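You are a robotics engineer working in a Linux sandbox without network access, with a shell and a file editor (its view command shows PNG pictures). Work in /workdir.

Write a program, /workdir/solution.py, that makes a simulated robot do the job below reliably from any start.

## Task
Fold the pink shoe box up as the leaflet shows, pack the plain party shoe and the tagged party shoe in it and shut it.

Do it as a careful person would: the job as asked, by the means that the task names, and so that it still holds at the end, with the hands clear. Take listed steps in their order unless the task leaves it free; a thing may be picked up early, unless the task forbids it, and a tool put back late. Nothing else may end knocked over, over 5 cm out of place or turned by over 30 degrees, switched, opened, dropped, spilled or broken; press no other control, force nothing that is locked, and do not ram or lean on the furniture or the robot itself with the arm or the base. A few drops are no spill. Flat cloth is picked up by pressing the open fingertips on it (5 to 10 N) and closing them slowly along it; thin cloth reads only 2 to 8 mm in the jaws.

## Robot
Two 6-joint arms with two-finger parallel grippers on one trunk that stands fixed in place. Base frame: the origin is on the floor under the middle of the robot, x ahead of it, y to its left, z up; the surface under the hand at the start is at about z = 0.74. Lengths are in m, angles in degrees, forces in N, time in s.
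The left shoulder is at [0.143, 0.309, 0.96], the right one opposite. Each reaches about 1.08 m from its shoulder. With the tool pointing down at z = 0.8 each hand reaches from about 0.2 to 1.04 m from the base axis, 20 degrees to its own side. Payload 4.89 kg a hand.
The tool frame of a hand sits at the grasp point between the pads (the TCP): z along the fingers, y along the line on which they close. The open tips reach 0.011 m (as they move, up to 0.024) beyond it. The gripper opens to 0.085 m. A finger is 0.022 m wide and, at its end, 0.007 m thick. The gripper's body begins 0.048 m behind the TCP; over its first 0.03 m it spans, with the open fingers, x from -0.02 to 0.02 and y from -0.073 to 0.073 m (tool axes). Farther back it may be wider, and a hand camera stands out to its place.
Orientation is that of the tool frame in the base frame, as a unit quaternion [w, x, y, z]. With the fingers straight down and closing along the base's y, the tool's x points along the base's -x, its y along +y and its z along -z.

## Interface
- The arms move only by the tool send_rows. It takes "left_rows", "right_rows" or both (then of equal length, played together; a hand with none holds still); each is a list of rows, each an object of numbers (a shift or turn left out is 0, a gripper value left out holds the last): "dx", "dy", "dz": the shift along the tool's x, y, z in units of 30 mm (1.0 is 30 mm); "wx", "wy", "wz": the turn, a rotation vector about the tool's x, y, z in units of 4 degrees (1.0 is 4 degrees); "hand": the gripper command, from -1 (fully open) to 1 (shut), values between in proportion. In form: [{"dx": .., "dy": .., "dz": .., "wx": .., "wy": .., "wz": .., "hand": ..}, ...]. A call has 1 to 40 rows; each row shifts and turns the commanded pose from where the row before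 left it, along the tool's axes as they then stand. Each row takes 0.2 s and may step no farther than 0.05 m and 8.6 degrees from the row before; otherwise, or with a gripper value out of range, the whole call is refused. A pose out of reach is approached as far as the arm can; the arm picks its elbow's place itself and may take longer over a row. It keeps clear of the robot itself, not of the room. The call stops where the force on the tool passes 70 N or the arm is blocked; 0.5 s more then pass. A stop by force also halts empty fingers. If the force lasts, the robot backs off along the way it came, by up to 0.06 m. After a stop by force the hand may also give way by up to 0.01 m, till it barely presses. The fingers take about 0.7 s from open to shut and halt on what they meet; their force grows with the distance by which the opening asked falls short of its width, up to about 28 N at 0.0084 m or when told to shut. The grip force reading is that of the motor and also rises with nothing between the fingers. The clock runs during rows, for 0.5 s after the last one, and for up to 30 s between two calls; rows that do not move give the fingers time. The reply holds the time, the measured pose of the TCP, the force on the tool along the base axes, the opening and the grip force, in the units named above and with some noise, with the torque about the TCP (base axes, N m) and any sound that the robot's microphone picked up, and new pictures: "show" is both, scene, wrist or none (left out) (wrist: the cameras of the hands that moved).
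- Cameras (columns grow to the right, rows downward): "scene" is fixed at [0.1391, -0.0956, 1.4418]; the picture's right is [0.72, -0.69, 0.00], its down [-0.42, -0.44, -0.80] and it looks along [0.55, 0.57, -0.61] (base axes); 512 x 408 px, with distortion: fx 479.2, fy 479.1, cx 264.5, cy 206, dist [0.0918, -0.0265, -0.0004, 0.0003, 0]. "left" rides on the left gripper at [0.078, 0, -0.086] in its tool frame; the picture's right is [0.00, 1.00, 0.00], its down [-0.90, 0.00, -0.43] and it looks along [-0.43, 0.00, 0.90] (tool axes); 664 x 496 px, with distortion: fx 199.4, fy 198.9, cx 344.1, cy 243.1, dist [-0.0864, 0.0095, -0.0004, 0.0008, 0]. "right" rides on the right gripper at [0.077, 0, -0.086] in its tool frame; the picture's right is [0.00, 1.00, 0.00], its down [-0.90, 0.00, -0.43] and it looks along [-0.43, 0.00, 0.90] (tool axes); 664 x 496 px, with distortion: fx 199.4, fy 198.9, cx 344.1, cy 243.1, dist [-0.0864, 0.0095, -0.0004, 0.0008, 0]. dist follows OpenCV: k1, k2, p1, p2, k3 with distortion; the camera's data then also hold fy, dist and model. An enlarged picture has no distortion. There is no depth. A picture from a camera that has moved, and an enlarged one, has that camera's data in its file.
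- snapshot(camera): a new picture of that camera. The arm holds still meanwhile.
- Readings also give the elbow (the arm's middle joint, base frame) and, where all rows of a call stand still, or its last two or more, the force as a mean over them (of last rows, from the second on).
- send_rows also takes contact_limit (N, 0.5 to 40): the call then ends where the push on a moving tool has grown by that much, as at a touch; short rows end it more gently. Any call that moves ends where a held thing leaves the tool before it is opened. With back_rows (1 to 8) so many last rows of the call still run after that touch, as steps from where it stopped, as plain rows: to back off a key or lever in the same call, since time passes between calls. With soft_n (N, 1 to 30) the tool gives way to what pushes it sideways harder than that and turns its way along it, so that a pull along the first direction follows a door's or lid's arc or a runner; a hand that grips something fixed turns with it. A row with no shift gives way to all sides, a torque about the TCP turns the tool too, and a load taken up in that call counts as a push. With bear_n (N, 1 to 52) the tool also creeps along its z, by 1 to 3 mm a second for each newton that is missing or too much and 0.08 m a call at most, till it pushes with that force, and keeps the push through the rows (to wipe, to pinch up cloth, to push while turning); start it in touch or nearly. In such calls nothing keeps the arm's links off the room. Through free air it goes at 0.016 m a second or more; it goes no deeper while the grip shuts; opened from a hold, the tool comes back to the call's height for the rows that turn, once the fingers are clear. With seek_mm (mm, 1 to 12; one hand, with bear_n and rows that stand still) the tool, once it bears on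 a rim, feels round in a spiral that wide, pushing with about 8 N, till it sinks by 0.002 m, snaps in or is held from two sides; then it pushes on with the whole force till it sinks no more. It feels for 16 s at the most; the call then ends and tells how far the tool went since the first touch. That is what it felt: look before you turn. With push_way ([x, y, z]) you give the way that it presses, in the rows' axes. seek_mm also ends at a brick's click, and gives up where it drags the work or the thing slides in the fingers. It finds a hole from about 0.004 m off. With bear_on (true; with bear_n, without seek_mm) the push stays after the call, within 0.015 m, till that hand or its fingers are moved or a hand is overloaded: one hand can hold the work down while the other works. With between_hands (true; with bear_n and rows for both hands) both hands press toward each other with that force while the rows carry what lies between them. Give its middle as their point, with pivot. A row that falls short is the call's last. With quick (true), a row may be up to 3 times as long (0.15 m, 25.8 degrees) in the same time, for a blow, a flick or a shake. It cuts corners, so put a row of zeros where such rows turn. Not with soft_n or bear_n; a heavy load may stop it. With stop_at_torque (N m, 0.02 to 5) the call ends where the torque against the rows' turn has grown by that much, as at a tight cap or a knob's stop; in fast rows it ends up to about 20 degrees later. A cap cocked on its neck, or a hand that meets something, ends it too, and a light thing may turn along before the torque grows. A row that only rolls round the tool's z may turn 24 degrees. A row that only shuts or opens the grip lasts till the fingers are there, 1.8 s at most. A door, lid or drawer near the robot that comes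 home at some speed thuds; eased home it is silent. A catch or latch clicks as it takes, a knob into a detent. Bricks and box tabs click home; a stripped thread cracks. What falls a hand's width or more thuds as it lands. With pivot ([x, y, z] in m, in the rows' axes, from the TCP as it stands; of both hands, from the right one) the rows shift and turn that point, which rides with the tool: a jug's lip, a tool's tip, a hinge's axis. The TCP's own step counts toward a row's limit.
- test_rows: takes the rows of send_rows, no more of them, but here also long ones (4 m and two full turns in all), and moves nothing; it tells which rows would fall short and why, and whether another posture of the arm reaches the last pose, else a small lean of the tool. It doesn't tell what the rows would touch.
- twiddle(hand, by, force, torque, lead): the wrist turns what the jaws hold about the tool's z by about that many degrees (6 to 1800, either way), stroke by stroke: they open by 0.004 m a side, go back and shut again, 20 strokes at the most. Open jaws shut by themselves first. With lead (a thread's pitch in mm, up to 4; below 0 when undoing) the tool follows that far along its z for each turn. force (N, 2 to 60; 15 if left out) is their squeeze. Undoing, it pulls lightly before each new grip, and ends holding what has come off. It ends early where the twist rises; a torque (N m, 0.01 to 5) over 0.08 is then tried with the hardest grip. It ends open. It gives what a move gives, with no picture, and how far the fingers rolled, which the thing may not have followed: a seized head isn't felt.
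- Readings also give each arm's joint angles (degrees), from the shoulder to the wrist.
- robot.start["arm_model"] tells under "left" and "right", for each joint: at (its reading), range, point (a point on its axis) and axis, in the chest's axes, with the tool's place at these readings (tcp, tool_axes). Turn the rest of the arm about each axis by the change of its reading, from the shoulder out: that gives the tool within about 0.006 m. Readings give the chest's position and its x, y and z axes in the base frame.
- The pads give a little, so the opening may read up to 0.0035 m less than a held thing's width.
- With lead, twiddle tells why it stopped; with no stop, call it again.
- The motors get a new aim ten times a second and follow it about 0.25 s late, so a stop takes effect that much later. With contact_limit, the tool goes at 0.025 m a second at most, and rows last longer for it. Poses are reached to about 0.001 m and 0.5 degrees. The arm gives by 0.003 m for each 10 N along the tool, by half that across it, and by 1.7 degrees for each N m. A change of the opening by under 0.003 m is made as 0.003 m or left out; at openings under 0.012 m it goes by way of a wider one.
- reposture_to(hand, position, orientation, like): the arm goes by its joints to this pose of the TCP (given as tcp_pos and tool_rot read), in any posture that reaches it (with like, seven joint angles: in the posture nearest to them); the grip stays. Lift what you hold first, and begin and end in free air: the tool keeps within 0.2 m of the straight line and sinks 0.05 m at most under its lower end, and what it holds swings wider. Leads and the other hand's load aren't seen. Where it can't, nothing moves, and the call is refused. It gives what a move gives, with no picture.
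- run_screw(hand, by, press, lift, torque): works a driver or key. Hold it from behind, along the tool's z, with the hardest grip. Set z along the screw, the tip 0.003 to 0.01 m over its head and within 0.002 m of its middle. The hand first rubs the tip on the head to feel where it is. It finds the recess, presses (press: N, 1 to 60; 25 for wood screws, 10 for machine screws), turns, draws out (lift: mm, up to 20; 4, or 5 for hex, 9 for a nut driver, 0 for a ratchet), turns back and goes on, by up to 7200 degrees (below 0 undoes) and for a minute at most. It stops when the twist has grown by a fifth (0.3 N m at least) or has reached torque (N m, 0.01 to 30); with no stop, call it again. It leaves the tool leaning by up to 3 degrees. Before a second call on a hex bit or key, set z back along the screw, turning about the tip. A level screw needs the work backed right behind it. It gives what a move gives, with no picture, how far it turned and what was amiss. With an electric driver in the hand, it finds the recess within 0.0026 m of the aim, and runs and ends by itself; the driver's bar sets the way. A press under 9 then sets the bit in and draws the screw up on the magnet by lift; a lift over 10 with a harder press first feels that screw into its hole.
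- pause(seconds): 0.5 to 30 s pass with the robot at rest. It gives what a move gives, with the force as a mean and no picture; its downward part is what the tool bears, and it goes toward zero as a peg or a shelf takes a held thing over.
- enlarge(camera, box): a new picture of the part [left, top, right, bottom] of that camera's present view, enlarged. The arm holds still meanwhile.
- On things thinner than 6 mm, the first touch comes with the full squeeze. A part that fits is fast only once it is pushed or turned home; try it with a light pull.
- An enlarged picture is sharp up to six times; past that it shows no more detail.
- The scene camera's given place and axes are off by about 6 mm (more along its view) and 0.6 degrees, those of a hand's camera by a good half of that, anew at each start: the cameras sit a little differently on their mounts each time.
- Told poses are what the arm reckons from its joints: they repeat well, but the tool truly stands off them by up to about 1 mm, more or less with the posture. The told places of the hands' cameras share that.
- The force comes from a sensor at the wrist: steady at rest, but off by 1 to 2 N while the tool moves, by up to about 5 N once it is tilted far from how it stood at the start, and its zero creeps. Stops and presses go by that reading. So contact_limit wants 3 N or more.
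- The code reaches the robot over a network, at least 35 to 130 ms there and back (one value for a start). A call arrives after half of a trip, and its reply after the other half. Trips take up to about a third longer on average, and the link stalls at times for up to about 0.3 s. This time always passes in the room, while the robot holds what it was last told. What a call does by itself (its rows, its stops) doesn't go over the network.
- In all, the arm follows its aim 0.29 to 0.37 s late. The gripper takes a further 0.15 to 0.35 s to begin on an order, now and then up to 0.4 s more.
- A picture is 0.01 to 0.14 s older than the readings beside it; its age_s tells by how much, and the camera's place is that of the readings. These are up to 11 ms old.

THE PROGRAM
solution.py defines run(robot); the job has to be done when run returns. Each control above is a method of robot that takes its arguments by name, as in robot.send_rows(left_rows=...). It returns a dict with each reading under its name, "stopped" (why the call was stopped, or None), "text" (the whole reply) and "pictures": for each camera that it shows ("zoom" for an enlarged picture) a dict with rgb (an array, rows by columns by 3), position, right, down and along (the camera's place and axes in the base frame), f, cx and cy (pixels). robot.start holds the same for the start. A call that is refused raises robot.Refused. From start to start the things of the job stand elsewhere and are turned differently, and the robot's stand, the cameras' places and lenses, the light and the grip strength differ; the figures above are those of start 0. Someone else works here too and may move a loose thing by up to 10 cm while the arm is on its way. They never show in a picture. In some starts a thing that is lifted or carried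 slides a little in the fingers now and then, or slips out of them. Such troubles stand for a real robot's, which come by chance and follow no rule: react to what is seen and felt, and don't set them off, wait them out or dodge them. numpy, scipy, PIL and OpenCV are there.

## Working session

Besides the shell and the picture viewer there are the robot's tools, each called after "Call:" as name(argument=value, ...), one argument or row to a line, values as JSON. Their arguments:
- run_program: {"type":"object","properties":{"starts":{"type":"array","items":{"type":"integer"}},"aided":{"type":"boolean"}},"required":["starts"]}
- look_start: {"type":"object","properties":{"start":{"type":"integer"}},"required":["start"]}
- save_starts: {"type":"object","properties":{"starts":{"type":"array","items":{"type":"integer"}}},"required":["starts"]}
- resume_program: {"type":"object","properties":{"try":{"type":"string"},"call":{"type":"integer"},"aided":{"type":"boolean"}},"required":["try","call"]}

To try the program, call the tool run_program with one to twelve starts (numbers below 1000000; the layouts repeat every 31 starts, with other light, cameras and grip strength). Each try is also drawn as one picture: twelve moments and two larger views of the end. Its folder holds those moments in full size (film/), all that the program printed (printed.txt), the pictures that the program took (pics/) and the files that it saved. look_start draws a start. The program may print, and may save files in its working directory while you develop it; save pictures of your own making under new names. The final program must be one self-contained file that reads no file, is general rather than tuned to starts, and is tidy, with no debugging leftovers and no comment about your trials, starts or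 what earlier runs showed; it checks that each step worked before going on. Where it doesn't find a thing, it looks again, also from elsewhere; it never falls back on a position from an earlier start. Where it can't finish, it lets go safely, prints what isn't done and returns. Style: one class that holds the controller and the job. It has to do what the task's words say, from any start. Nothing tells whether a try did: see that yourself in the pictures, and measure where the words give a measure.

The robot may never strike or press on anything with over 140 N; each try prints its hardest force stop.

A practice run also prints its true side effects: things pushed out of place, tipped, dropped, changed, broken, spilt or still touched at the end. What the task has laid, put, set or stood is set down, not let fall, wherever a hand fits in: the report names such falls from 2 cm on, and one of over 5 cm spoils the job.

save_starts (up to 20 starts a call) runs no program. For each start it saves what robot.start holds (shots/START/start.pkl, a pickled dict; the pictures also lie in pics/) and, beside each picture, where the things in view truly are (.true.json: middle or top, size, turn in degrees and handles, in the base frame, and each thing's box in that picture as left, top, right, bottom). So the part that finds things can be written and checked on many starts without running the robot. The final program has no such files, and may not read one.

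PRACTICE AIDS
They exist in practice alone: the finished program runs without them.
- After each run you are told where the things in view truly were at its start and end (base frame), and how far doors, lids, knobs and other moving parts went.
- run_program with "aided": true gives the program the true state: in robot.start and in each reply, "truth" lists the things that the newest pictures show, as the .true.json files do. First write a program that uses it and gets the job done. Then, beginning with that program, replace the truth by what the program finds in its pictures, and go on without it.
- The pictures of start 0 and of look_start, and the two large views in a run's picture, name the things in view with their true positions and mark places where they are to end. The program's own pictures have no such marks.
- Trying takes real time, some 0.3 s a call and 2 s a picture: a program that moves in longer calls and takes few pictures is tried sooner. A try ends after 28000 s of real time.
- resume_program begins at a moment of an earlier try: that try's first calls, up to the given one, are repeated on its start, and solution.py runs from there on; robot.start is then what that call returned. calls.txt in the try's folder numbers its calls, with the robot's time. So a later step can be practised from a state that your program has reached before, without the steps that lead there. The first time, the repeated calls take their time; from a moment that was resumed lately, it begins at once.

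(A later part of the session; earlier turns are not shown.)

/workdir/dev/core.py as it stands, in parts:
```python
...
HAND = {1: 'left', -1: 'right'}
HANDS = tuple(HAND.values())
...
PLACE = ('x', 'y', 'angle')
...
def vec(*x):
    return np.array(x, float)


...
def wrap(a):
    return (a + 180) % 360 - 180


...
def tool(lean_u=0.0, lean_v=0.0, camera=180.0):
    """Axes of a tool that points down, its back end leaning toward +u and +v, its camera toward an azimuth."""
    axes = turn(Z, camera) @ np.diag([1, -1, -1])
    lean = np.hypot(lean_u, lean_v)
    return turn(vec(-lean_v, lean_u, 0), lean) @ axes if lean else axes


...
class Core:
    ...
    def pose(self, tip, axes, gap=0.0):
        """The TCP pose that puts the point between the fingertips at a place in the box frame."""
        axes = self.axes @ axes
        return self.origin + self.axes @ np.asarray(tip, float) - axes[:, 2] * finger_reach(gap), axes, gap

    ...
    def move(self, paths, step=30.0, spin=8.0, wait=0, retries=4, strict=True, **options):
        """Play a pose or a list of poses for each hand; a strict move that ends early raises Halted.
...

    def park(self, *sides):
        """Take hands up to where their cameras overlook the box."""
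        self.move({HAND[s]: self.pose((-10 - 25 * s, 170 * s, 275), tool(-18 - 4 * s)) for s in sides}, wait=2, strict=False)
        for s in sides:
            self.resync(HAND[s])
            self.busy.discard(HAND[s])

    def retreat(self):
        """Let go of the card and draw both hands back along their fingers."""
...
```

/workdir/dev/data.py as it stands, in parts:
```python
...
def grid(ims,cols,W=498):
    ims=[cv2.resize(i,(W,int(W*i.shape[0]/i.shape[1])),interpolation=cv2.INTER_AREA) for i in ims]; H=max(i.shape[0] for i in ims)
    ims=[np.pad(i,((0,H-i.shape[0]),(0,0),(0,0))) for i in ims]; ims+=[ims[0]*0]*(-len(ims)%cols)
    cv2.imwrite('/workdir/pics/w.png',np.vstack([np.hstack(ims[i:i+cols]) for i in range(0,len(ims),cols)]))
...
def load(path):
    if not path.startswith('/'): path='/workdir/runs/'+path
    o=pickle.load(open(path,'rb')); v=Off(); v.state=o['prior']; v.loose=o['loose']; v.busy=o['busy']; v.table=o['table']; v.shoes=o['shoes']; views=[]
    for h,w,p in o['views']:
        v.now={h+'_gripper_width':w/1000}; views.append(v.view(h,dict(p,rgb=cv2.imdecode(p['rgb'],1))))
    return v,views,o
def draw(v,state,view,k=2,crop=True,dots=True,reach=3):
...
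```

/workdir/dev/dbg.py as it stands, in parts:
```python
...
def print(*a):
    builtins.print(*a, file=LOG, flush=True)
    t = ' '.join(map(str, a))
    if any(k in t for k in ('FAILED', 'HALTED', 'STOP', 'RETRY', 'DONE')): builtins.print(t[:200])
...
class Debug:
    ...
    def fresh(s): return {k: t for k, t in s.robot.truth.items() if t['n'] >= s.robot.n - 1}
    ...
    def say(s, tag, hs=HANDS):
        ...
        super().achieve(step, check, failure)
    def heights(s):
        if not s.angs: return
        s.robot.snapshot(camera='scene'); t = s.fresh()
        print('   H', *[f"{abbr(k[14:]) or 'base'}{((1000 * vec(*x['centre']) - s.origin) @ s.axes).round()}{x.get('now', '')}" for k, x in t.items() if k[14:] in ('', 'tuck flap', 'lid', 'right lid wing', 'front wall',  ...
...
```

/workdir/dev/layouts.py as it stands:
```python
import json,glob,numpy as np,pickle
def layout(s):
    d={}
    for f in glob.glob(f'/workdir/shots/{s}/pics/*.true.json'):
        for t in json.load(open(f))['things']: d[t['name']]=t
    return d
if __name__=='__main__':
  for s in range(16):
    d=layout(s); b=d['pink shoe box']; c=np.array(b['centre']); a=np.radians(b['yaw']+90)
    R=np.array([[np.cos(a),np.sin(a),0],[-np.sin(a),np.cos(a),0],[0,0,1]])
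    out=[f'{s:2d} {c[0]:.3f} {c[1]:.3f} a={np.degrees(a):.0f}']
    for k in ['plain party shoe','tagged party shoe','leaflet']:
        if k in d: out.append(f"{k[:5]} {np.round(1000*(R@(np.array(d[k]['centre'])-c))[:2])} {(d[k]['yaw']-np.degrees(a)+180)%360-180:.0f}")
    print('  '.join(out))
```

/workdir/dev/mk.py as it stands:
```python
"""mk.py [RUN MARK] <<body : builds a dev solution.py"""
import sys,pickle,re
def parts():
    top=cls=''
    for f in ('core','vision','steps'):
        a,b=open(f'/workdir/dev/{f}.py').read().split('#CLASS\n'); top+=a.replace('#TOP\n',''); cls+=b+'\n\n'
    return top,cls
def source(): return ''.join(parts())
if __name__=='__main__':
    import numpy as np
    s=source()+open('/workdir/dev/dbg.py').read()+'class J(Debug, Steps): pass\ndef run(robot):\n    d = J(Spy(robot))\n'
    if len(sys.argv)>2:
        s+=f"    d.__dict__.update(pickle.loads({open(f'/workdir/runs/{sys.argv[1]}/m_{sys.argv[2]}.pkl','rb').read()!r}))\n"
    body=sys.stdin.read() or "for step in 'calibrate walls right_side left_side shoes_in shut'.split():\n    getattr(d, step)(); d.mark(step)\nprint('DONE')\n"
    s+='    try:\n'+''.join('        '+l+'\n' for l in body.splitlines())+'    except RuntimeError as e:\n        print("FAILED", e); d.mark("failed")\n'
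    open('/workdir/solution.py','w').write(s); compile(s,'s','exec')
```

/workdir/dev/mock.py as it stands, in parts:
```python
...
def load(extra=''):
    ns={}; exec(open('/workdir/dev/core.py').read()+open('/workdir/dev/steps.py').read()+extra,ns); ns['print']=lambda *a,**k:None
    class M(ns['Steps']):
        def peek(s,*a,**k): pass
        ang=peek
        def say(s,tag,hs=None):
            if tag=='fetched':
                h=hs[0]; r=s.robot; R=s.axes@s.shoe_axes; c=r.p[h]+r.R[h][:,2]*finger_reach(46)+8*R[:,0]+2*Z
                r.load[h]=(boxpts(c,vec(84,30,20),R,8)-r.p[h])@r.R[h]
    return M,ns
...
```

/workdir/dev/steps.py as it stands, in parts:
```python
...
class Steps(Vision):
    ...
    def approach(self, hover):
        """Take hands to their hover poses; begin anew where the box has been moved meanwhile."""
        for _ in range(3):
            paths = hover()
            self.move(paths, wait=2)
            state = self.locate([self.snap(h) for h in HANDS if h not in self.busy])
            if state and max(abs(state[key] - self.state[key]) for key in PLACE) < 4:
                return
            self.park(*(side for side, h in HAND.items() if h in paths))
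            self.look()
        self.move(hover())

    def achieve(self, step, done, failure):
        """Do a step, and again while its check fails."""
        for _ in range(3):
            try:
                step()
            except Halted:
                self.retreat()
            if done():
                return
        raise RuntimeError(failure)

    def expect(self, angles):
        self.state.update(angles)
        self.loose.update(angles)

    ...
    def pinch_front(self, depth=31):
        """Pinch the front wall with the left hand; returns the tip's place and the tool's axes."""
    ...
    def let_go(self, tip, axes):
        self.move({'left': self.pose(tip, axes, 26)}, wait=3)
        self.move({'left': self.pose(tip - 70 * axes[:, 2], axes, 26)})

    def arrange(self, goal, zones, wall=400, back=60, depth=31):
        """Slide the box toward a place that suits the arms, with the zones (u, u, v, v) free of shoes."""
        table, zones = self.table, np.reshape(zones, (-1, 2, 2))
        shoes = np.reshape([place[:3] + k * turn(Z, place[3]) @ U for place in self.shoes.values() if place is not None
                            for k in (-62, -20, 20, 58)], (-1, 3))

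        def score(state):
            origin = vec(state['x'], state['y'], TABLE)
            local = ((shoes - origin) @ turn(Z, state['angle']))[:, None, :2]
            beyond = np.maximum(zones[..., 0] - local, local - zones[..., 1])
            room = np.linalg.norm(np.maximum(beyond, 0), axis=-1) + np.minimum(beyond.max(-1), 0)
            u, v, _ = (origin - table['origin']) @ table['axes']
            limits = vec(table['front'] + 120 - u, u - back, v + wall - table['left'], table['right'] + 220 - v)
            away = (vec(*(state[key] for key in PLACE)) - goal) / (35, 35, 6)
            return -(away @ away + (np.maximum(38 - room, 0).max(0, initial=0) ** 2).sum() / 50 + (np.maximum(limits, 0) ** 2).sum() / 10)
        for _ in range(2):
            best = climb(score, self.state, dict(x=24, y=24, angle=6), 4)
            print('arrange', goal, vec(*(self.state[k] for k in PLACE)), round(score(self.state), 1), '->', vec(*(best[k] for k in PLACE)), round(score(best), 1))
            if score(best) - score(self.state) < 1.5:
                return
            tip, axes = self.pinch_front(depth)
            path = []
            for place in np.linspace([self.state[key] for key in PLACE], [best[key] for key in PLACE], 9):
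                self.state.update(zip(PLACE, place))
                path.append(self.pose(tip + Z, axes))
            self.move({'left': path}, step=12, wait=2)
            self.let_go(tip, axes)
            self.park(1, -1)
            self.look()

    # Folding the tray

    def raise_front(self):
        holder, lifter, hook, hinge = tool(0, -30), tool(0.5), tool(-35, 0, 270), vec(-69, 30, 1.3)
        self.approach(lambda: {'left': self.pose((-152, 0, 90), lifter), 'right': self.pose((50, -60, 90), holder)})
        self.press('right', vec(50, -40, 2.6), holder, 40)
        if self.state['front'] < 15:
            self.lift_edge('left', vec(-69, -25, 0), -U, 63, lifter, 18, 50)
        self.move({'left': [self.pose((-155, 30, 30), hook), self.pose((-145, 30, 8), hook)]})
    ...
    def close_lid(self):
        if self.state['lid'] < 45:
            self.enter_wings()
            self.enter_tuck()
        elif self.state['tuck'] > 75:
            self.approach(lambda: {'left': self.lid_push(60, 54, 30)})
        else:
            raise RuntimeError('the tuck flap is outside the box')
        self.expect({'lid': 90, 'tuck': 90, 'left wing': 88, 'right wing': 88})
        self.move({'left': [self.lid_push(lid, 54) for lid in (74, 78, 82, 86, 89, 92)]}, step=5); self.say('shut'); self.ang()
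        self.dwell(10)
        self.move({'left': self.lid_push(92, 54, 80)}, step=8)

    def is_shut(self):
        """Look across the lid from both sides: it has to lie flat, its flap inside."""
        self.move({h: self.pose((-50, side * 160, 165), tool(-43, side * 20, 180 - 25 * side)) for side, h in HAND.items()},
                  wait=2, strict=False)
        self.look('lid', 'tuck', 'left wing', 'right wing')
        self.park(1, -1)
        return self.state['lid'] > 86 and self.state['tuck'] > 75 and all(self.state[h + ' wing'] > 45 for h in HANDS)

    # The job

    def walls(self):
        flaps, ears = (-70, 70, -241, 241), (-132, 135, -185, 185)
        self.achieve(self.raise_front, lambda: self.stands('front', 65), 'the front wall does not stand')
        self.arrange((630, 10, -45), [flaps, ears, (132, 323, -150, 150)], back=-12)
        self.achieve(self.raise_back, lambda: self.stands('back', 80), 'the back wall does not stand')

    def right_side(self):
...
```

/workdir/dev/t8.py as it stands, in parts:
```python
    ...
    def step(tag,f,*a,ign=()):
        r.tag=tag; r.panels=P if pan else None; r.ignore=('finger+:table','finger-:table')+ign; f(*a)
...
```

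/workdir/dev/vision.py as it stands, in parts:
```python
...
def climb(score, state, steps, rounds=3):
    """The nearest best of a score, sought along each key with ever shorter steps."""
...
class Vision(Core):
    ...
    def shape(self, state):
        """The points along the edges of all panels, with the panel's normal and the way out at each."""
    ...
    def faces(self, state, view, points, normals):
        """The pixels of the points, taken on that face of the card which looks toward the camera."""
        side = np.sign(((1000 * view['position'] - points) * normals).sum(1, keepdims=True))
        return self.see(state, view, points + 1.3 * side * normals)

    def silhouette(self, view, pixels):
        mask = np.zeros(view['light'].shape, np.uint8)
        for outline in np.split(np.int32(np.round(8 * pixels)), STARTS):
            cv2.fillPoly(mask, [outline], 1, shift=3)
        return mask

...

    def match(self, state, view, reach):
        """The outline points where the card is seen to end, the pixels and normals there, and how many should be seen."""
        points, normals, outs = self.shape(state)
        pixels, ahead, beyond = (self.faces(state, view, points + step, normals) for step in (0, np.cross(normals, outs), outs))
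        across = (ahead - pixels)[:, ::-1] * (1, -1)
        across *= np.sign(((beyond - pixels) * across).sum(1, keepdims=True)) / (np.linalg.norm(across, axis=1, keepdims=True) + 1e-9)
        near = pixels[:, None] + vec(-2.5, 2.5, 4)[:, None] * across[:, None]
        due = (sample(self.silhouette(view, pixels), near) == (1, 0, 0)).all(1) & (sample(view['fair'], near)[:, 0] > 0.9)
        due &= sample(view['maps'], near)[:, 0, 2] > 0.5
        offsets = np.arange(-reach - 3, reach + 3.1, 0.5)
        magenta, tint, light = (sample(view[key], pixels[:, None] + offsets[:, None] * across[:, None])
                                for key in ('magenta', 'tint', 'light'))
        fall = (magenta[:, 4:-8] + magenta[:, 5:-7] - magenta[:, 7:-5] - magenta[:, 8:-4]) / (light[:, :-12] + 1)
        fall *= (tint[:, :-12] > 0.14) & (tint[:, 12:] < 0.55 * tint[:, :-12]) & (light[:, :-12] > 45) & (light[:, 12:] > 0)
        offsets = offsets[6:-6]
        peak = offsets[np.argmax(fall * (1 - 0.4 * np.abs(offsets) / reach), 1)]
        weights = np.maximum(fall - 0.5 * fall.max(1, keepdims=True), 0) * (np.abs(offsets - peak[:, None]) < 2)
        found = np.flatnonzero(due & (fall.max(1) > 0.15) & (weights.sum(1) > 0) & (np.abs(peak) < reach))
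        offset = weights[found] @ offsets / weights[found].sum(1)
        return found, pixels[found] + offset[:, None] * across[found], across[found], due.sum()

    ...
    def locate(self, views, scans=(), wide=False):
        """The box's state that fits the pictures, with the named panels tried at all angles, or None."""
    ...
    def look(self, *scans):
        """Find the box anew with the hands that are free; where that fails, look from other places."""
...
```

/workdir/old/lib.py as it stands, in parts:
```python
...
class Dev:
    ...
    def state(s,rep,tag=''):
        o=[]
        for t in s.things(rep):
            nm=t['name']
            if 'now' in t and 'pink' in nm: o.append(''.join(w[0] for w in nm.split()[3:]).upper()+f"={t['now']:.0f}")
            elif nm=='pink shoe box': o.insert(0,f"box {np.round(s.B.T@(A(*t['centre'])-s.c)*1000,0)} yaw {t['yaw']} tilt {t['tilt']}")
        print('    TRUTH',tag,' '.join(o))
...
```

View /workdir/runs/063_start6/film.png

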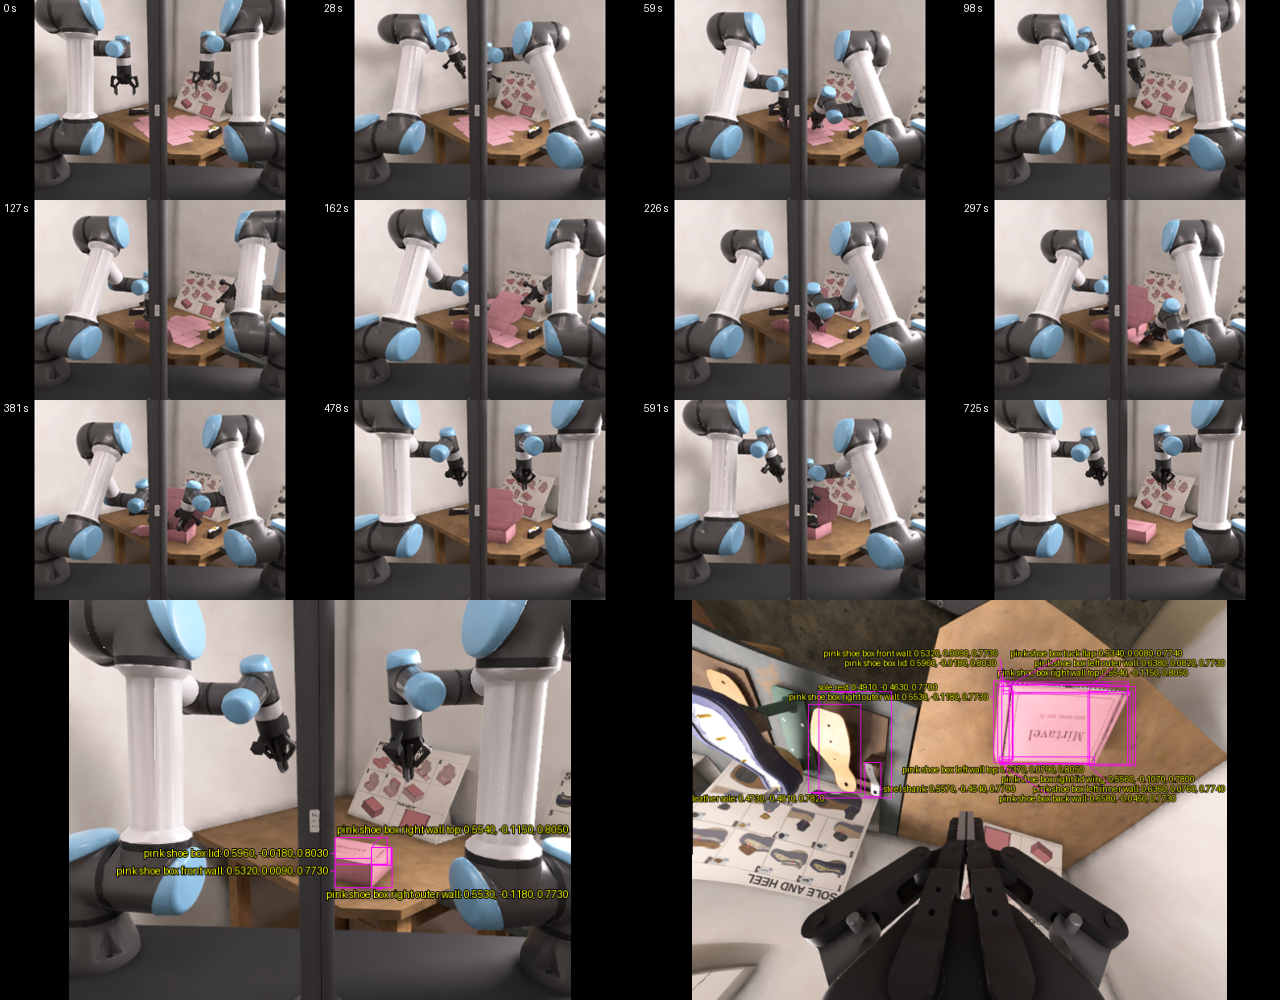

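```bash
cd /workdir/dev; grep -A12 "shoes_in" ../runs/063_start7/log.txt | cut -c1-150; grep -B1 "=== shut" ../runs/063_start[37]/log.txt; python3 - <<'EOF'
from data import *
ims=[]
for f in ('063_start6/b_312.pkl',):
    v,views,o=load(f)
    for w in views:
        ims.append(draw(v,o['state'],w,3))
    for w in views:
        w2=dict(w,rgb=np.uint8(np.dstack([(w['evidence']+1)*127]*3)))
        ims.append(draw(v,{**o['state'],**o['truth']},w2,3))
grid(ims,2,700)
EOF
```

```text
=== shoes_in [239] t=578
arrange (575, -10, -22) [648.6   5.6 -40.6] -14.2 -> [612.6 -18.4 -21.8] -1.2
[242] look 360/432 min0.71 d[0.6 0.4] ERR[1.3 0.4] -0.6
[250] look 658/734 min0.87 d[ 0.7 -0.2] ERR[1. 0.6] -0.0
arrange (575, -10, -22) [613.1 -18.9 -22. ] -1.2 -> [613.1 -18.9 -22. ] -1.2
[253] look 451/526 min0.80 d[-0. -0.2] ERR[1. 0.4] 0.1
[257] tuck |l [ 46 0 192] F[4 0 4] w2.8
[263] look 647/711 min0.89 d[25.2 -0.1] ERR[ 0.6 -0.2] -0.1 T=40(47)
[266] look 263/318 min0.80 d[-0.4 0.2] ERR[0.2 0. ] 0.3 T=60(47)
[269] wings |l [ 32 94 135] F[1 1 0] w3.2 |r [ 33 -94 136] F[-0 -1 -0] w3.2
[270] lid |l [-7 97 87] F[3 1 7] w2.8 |r [ -7 -97 87] F[1 0 4] w2.8
[274] look 228/297 min0.77 d[-1. 2.] ERR[-2.6 2. ] 0.2
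[276] touch |l [-29 20 174] F[1 0 1] w49.6 |r [ -7 -99 87] F[ 0 -0 4] w2.8
../runs/063_start3/log.txt-[285] look 671/777 min0.82 d[-3.9 -0.6] ERR[-0.5 -0.4] 0.4 LW=87(88) L=87 RW=88(88) T=82
../runs/063_start3/log.txt:=== shut [286] t=715
--
../runs/063_start7/log.txt-[292] look 601/693 min0.85 d[-1.8 -0.2] ERR[0.4 0.5] -0.0 LW=89(88) L=107 RW=87(88) T=82
../runs/063_start7/log.txt:=== shut [293] t=700
```

View /workdir/pics/w.png

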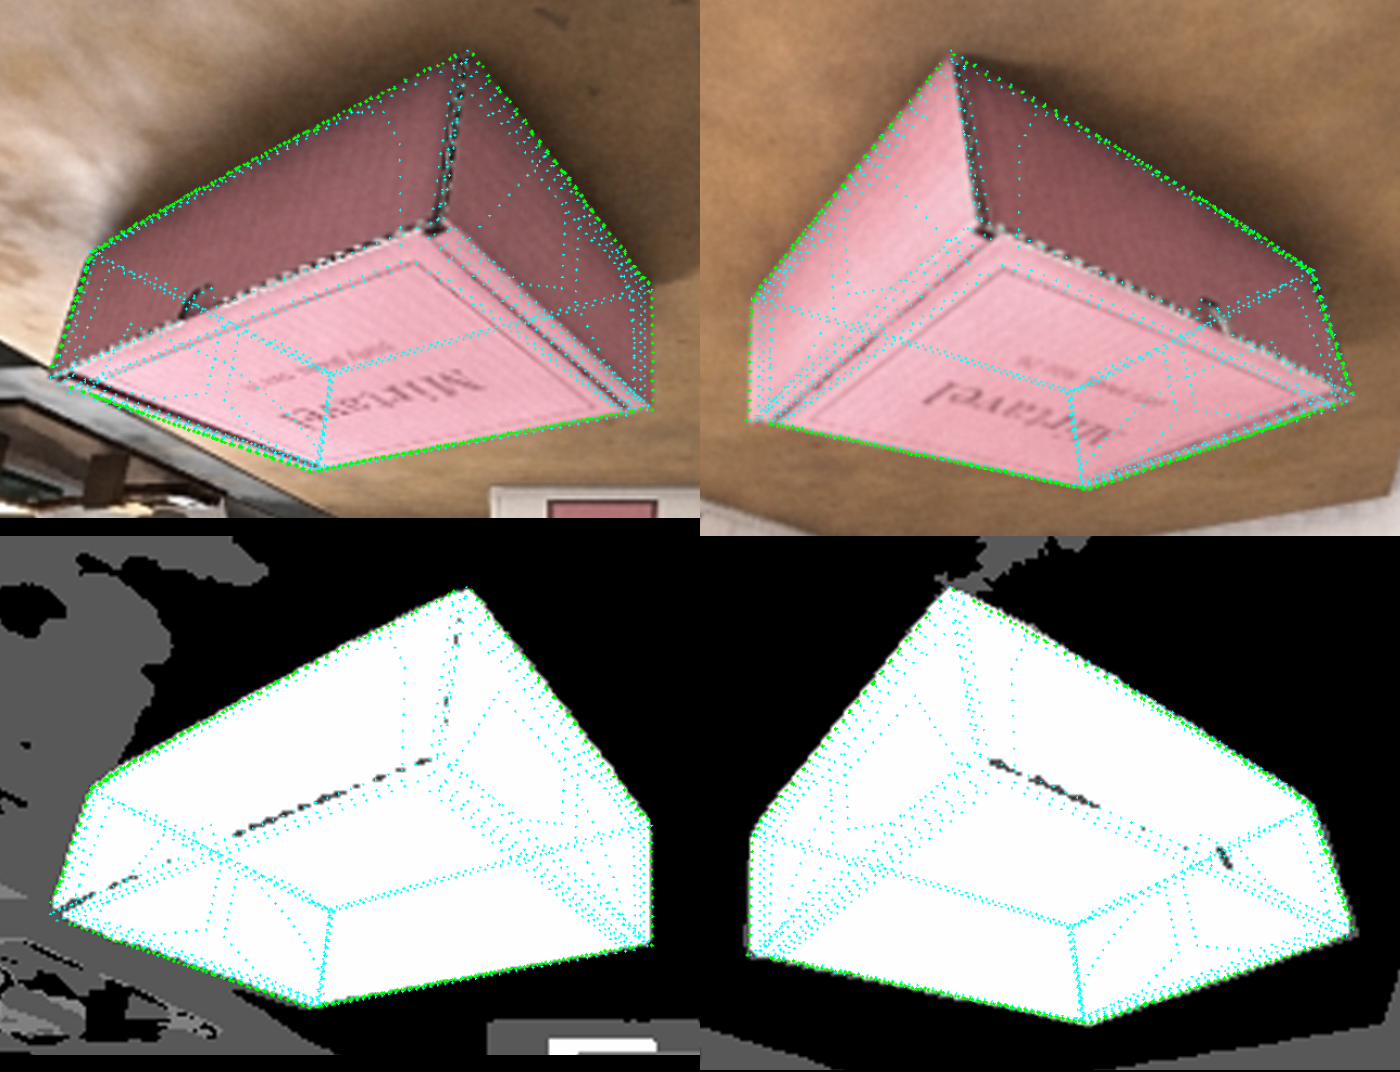

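```bash
cd /workdir; python3 - <<'EOF'
p='dev/steps.py'; s=open(p).read()
s=s.replace("for key in PLACE) < 4:","for key in PLACE) < 7:")
s=s.replace('''    def achieve(self, step, done, failure):
        """Do a step, and again while its check fails."""
        for _ in range(3):
            try:
                step()
            except Halted:
                self.retreat()
            if done():
''','''    def attempt(self, step, *arguments):
        try:
            step(*arguments)
        except Halted:
            self.retreat()

    def achieve(self, step, done, failure):
        """Do a step, and again while its check fails."""
        for _ in range(3):
            self.attempt(step)
            if done():
''')
old=s[s.index("            tip, axes = self.pinch_front(depth)\n            path = []"):s.index("    # Folding the tray")]
s=s.replace(old,'''            self.attempt(self.slide, best, depth)
            self.look()

''')
s=s.replace('''    def arrange(self, goal''','''    def slide(self, goal, depth):
        tip, axes = self.pinch_front(depth)
        paths = {h: [] for h in HANDS}
        for place in np.linspace([self.state[key] for key in PLACE], [goal[key] for key in PLACE], 9):
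            self.state.update(zip(PLACE, place))
            paths['left'].append(self.pose(tip + Z, axes))
            paths['right'].append(self.lookout(-1))
        self.move(paths, step=16, wait=2, strict=False)
        self.let_go(tip, axes)
        self.park(1, -1)

    def arrange(self, goal''')
s=s.replace("""        for _ in range(2):
            best = climb(score""","""        for _ in range(3):
            best = climb(score""")
old=s[s.index("        self.look('lid', 'tuck', 'left wing', 'right wing')"):s.index("    # The job")]
s=s.replace(old,'''        flaps = {'lid': 90, 'tuck': 90, 'left wing': 88, 'right wing': 88}
        self.state.update(flaps)
        self.loose = set()
        views = self.look()
        shut = self.excess(views) < 60; print('excess', self.excess(views))
        if not shut:
            self.expect(flaps)
            self.look(*flaps)
        self.park(1, -1)
        return shut

''')
s=s.replace("        self.expect({'lid': 90, 'tuck': 90, 'left wing': 88, 'right wing': 88})\n","")
open(p,'w').write(s)
p='dev/core.py'; s=open(p).read()
s=s.replace('''    def park(self, *sides):
        """Take hands up to where their cameras overlook the box."""
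        self.move({HAND[s]: self.pose((-10 - 25 * s, 170 * s, 275), tool(-18 - 4 * s)) for s in sides}, wait=2, strict=False)''','''    def lookout(self, side):
        """The pose from which a hand's camera overlooks the box."""
        return self.pose((-10 - 25 * side, 170 * side, 275), tool(-18 - 4 * side))

    def park(self, *sides):
        self.move({HAND[s]: self.lookout(s) for s in sides}, wait=2, strict=False)''')
open(p,'w').write(s)
p='dev/vision.py'; s=open(p).read()
s=s.replace('''    def match(self, state, view, reach):''','''    def excess(self, views):
        """How many pink pixels lie close beyond the outline that the box should have."""
        points, normals, _ = self.shape(self.state)
        count = 0
        for view in views:
            beyond = cv2.distanceTransform(1 - self.silhouette(view, self.faces(self.state, view, points, normals)), cv2.DIST_L2, 3)
            count += ((beyond > 2) & (beyond < 12) & (view['evidence'] > 0)).sum()
        return count

    def match(self, state, view, reach):''')
open(p,'w').write(s)
EOF
cd dev; cat > t12.py <<'EOF'
from data import *
for run in sys.argv[1:]:
    f=sorted(glob.glob(f'/workdir/runs/{run}/b_*.pkl'))[-1]
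    v,views,o=load(f); v.state.update({'lid': 90, 'tuck': 90, 'left wing': 88, 'right wing': 88}); v.loose=set(); v.state=v.locate(views)
    out=[v.excess(views)]
    s0=dict(v.state)
    for ch in ({'lid':86},{'lid':83},{'lid':80},{'tuck':70},{'tuck':60,'lid':86}):
        W=[]
        for w in views:
            P,N,_=v.shape({**s0,**ch}); m=v.silhouette(w,v.faces(s0,w,P,N)); W.append(dict(w,evidence=np.where(m,1,w['evidence'])))
        out.append(v.excess(W))
    print(f[14:],out)
EOF
python3 t12.py 063_start3 063_start6 063_start7 057_start1 057_start2 057_start4
```

```text
063_start3/b_285.pkl [np.int64(0), np.int64(30), np.int64(342), np.int64(726), np.int64(1659), np.int64(2426)]
063_start6/b_312.pkl [np.int64(0), np.int64(40), np.int64(338), np.int64(698), np.int64(1505), np.int64(2315)]
063_start7/b_292.pkl [np.int64(0), np.int64(59), np.int64(356), np.int64(733), np.int64(1662), np.int64(2453)]
057_start1/b_315.pkl [np.int64(0), np.int64(38), np.int64(378), np.int64(747), np.int64(1814), np.int64(2502)]
057_start2/b_358.pkl [np.int64(0), np.int64(39), np.int64(351), np.int64(726), np.int64(1603), np.int64(2411)]
057_start4/b_302.pkl [np.int64(0), np.int64(37), np.int64(370), np.int64(742), np.int64(1603), np.int64(2425)]
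```

```bash
cd /workdir; python3 - <<'EOF'
p='dev/steps.py'; s=open(p).read()
old=s[s.index("        self.state.update(flaps)\n"):s.index("    # The job")]
s=s.replace(old,'''        self.expect(flaps)
        views = self.look(*flaps)
        self.park(1, -1); print('excess', self.excess({**self.state, **flaps}, views))
        return self.excess({**self.state, **flaps}, views) < 30

''')
open(p,'w').write(s)
p='dev/vision.py'; s=open(p).read()
s=s.replace('''    def excess(self, views):
        """How many pink pixels lie close beyond the outline that the box should have."""
        points, normals, _ = self.shape(self.state)''','''    def excess(self, state, views):
        """How many pink pixels lie close beyond the box's outline."""
        points, normals, _ = self.shape(state)''').replace("self.faces(self.state, view, points, normals)), cv2.DIST","self.faces(state, view, points, normals)), cv2.DIST")
open(p,'w').write(s)
p='dev/dbg.py'; s=open(p).read()
s=s.replace("""        except Halted:
            s.say('HALTED'); raise""","""        except Halted:
            s.say('HALTED'); print('   ', s.now['text'][-600:].replace('\\n', ' | ')); raise""")
s=s.replace("    def heights(s):","""    def shoe_truth(s, tag=''):
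        print('   S', tag, *[f"{k[:5]}{((1000 * vec(*x['centre']) - s.origin) @ s.axes).round()} h{wrap(x['yaw'] - s.state['angle']):.0f} t{x['tilt']} z{x['foot_top_z']}" for k, x in s.fresh().items() if 'party' in k])
    def heights(s):""")
open(p,'w').write(s)
EOF
cd dev; cat > t12.py <<'EOF'
from data import *
for run in sys.argv[1:]:
    f=sorted(glob.glob(f'/workdir/runs/{run}/b_*.pkl'))[-1]
    v,views,o=load(f); fl={'lid': 90, 'tuck': 90, 'left wing': 88, 'right wing': 88}; v.expect(fl); v.state=v.locate(views,list(fl))
    print(f[14:],v.excess({**v.state,**fl},views))
EOF
python3 t12.py 063_start3 063_start6 063_start7 057_start1 057_start2 057_start4; cd ..; python3 dev/mk.py </dev/null
```

```text
063_start3/b_285.pkl 0
063_start6/b_312.pkl 0
063_start7/b_292.pkl 0
057_start1/b_315.pkl 0
057_start2/b_358.pkl 0
057_start4/b_302.pkl 0
```

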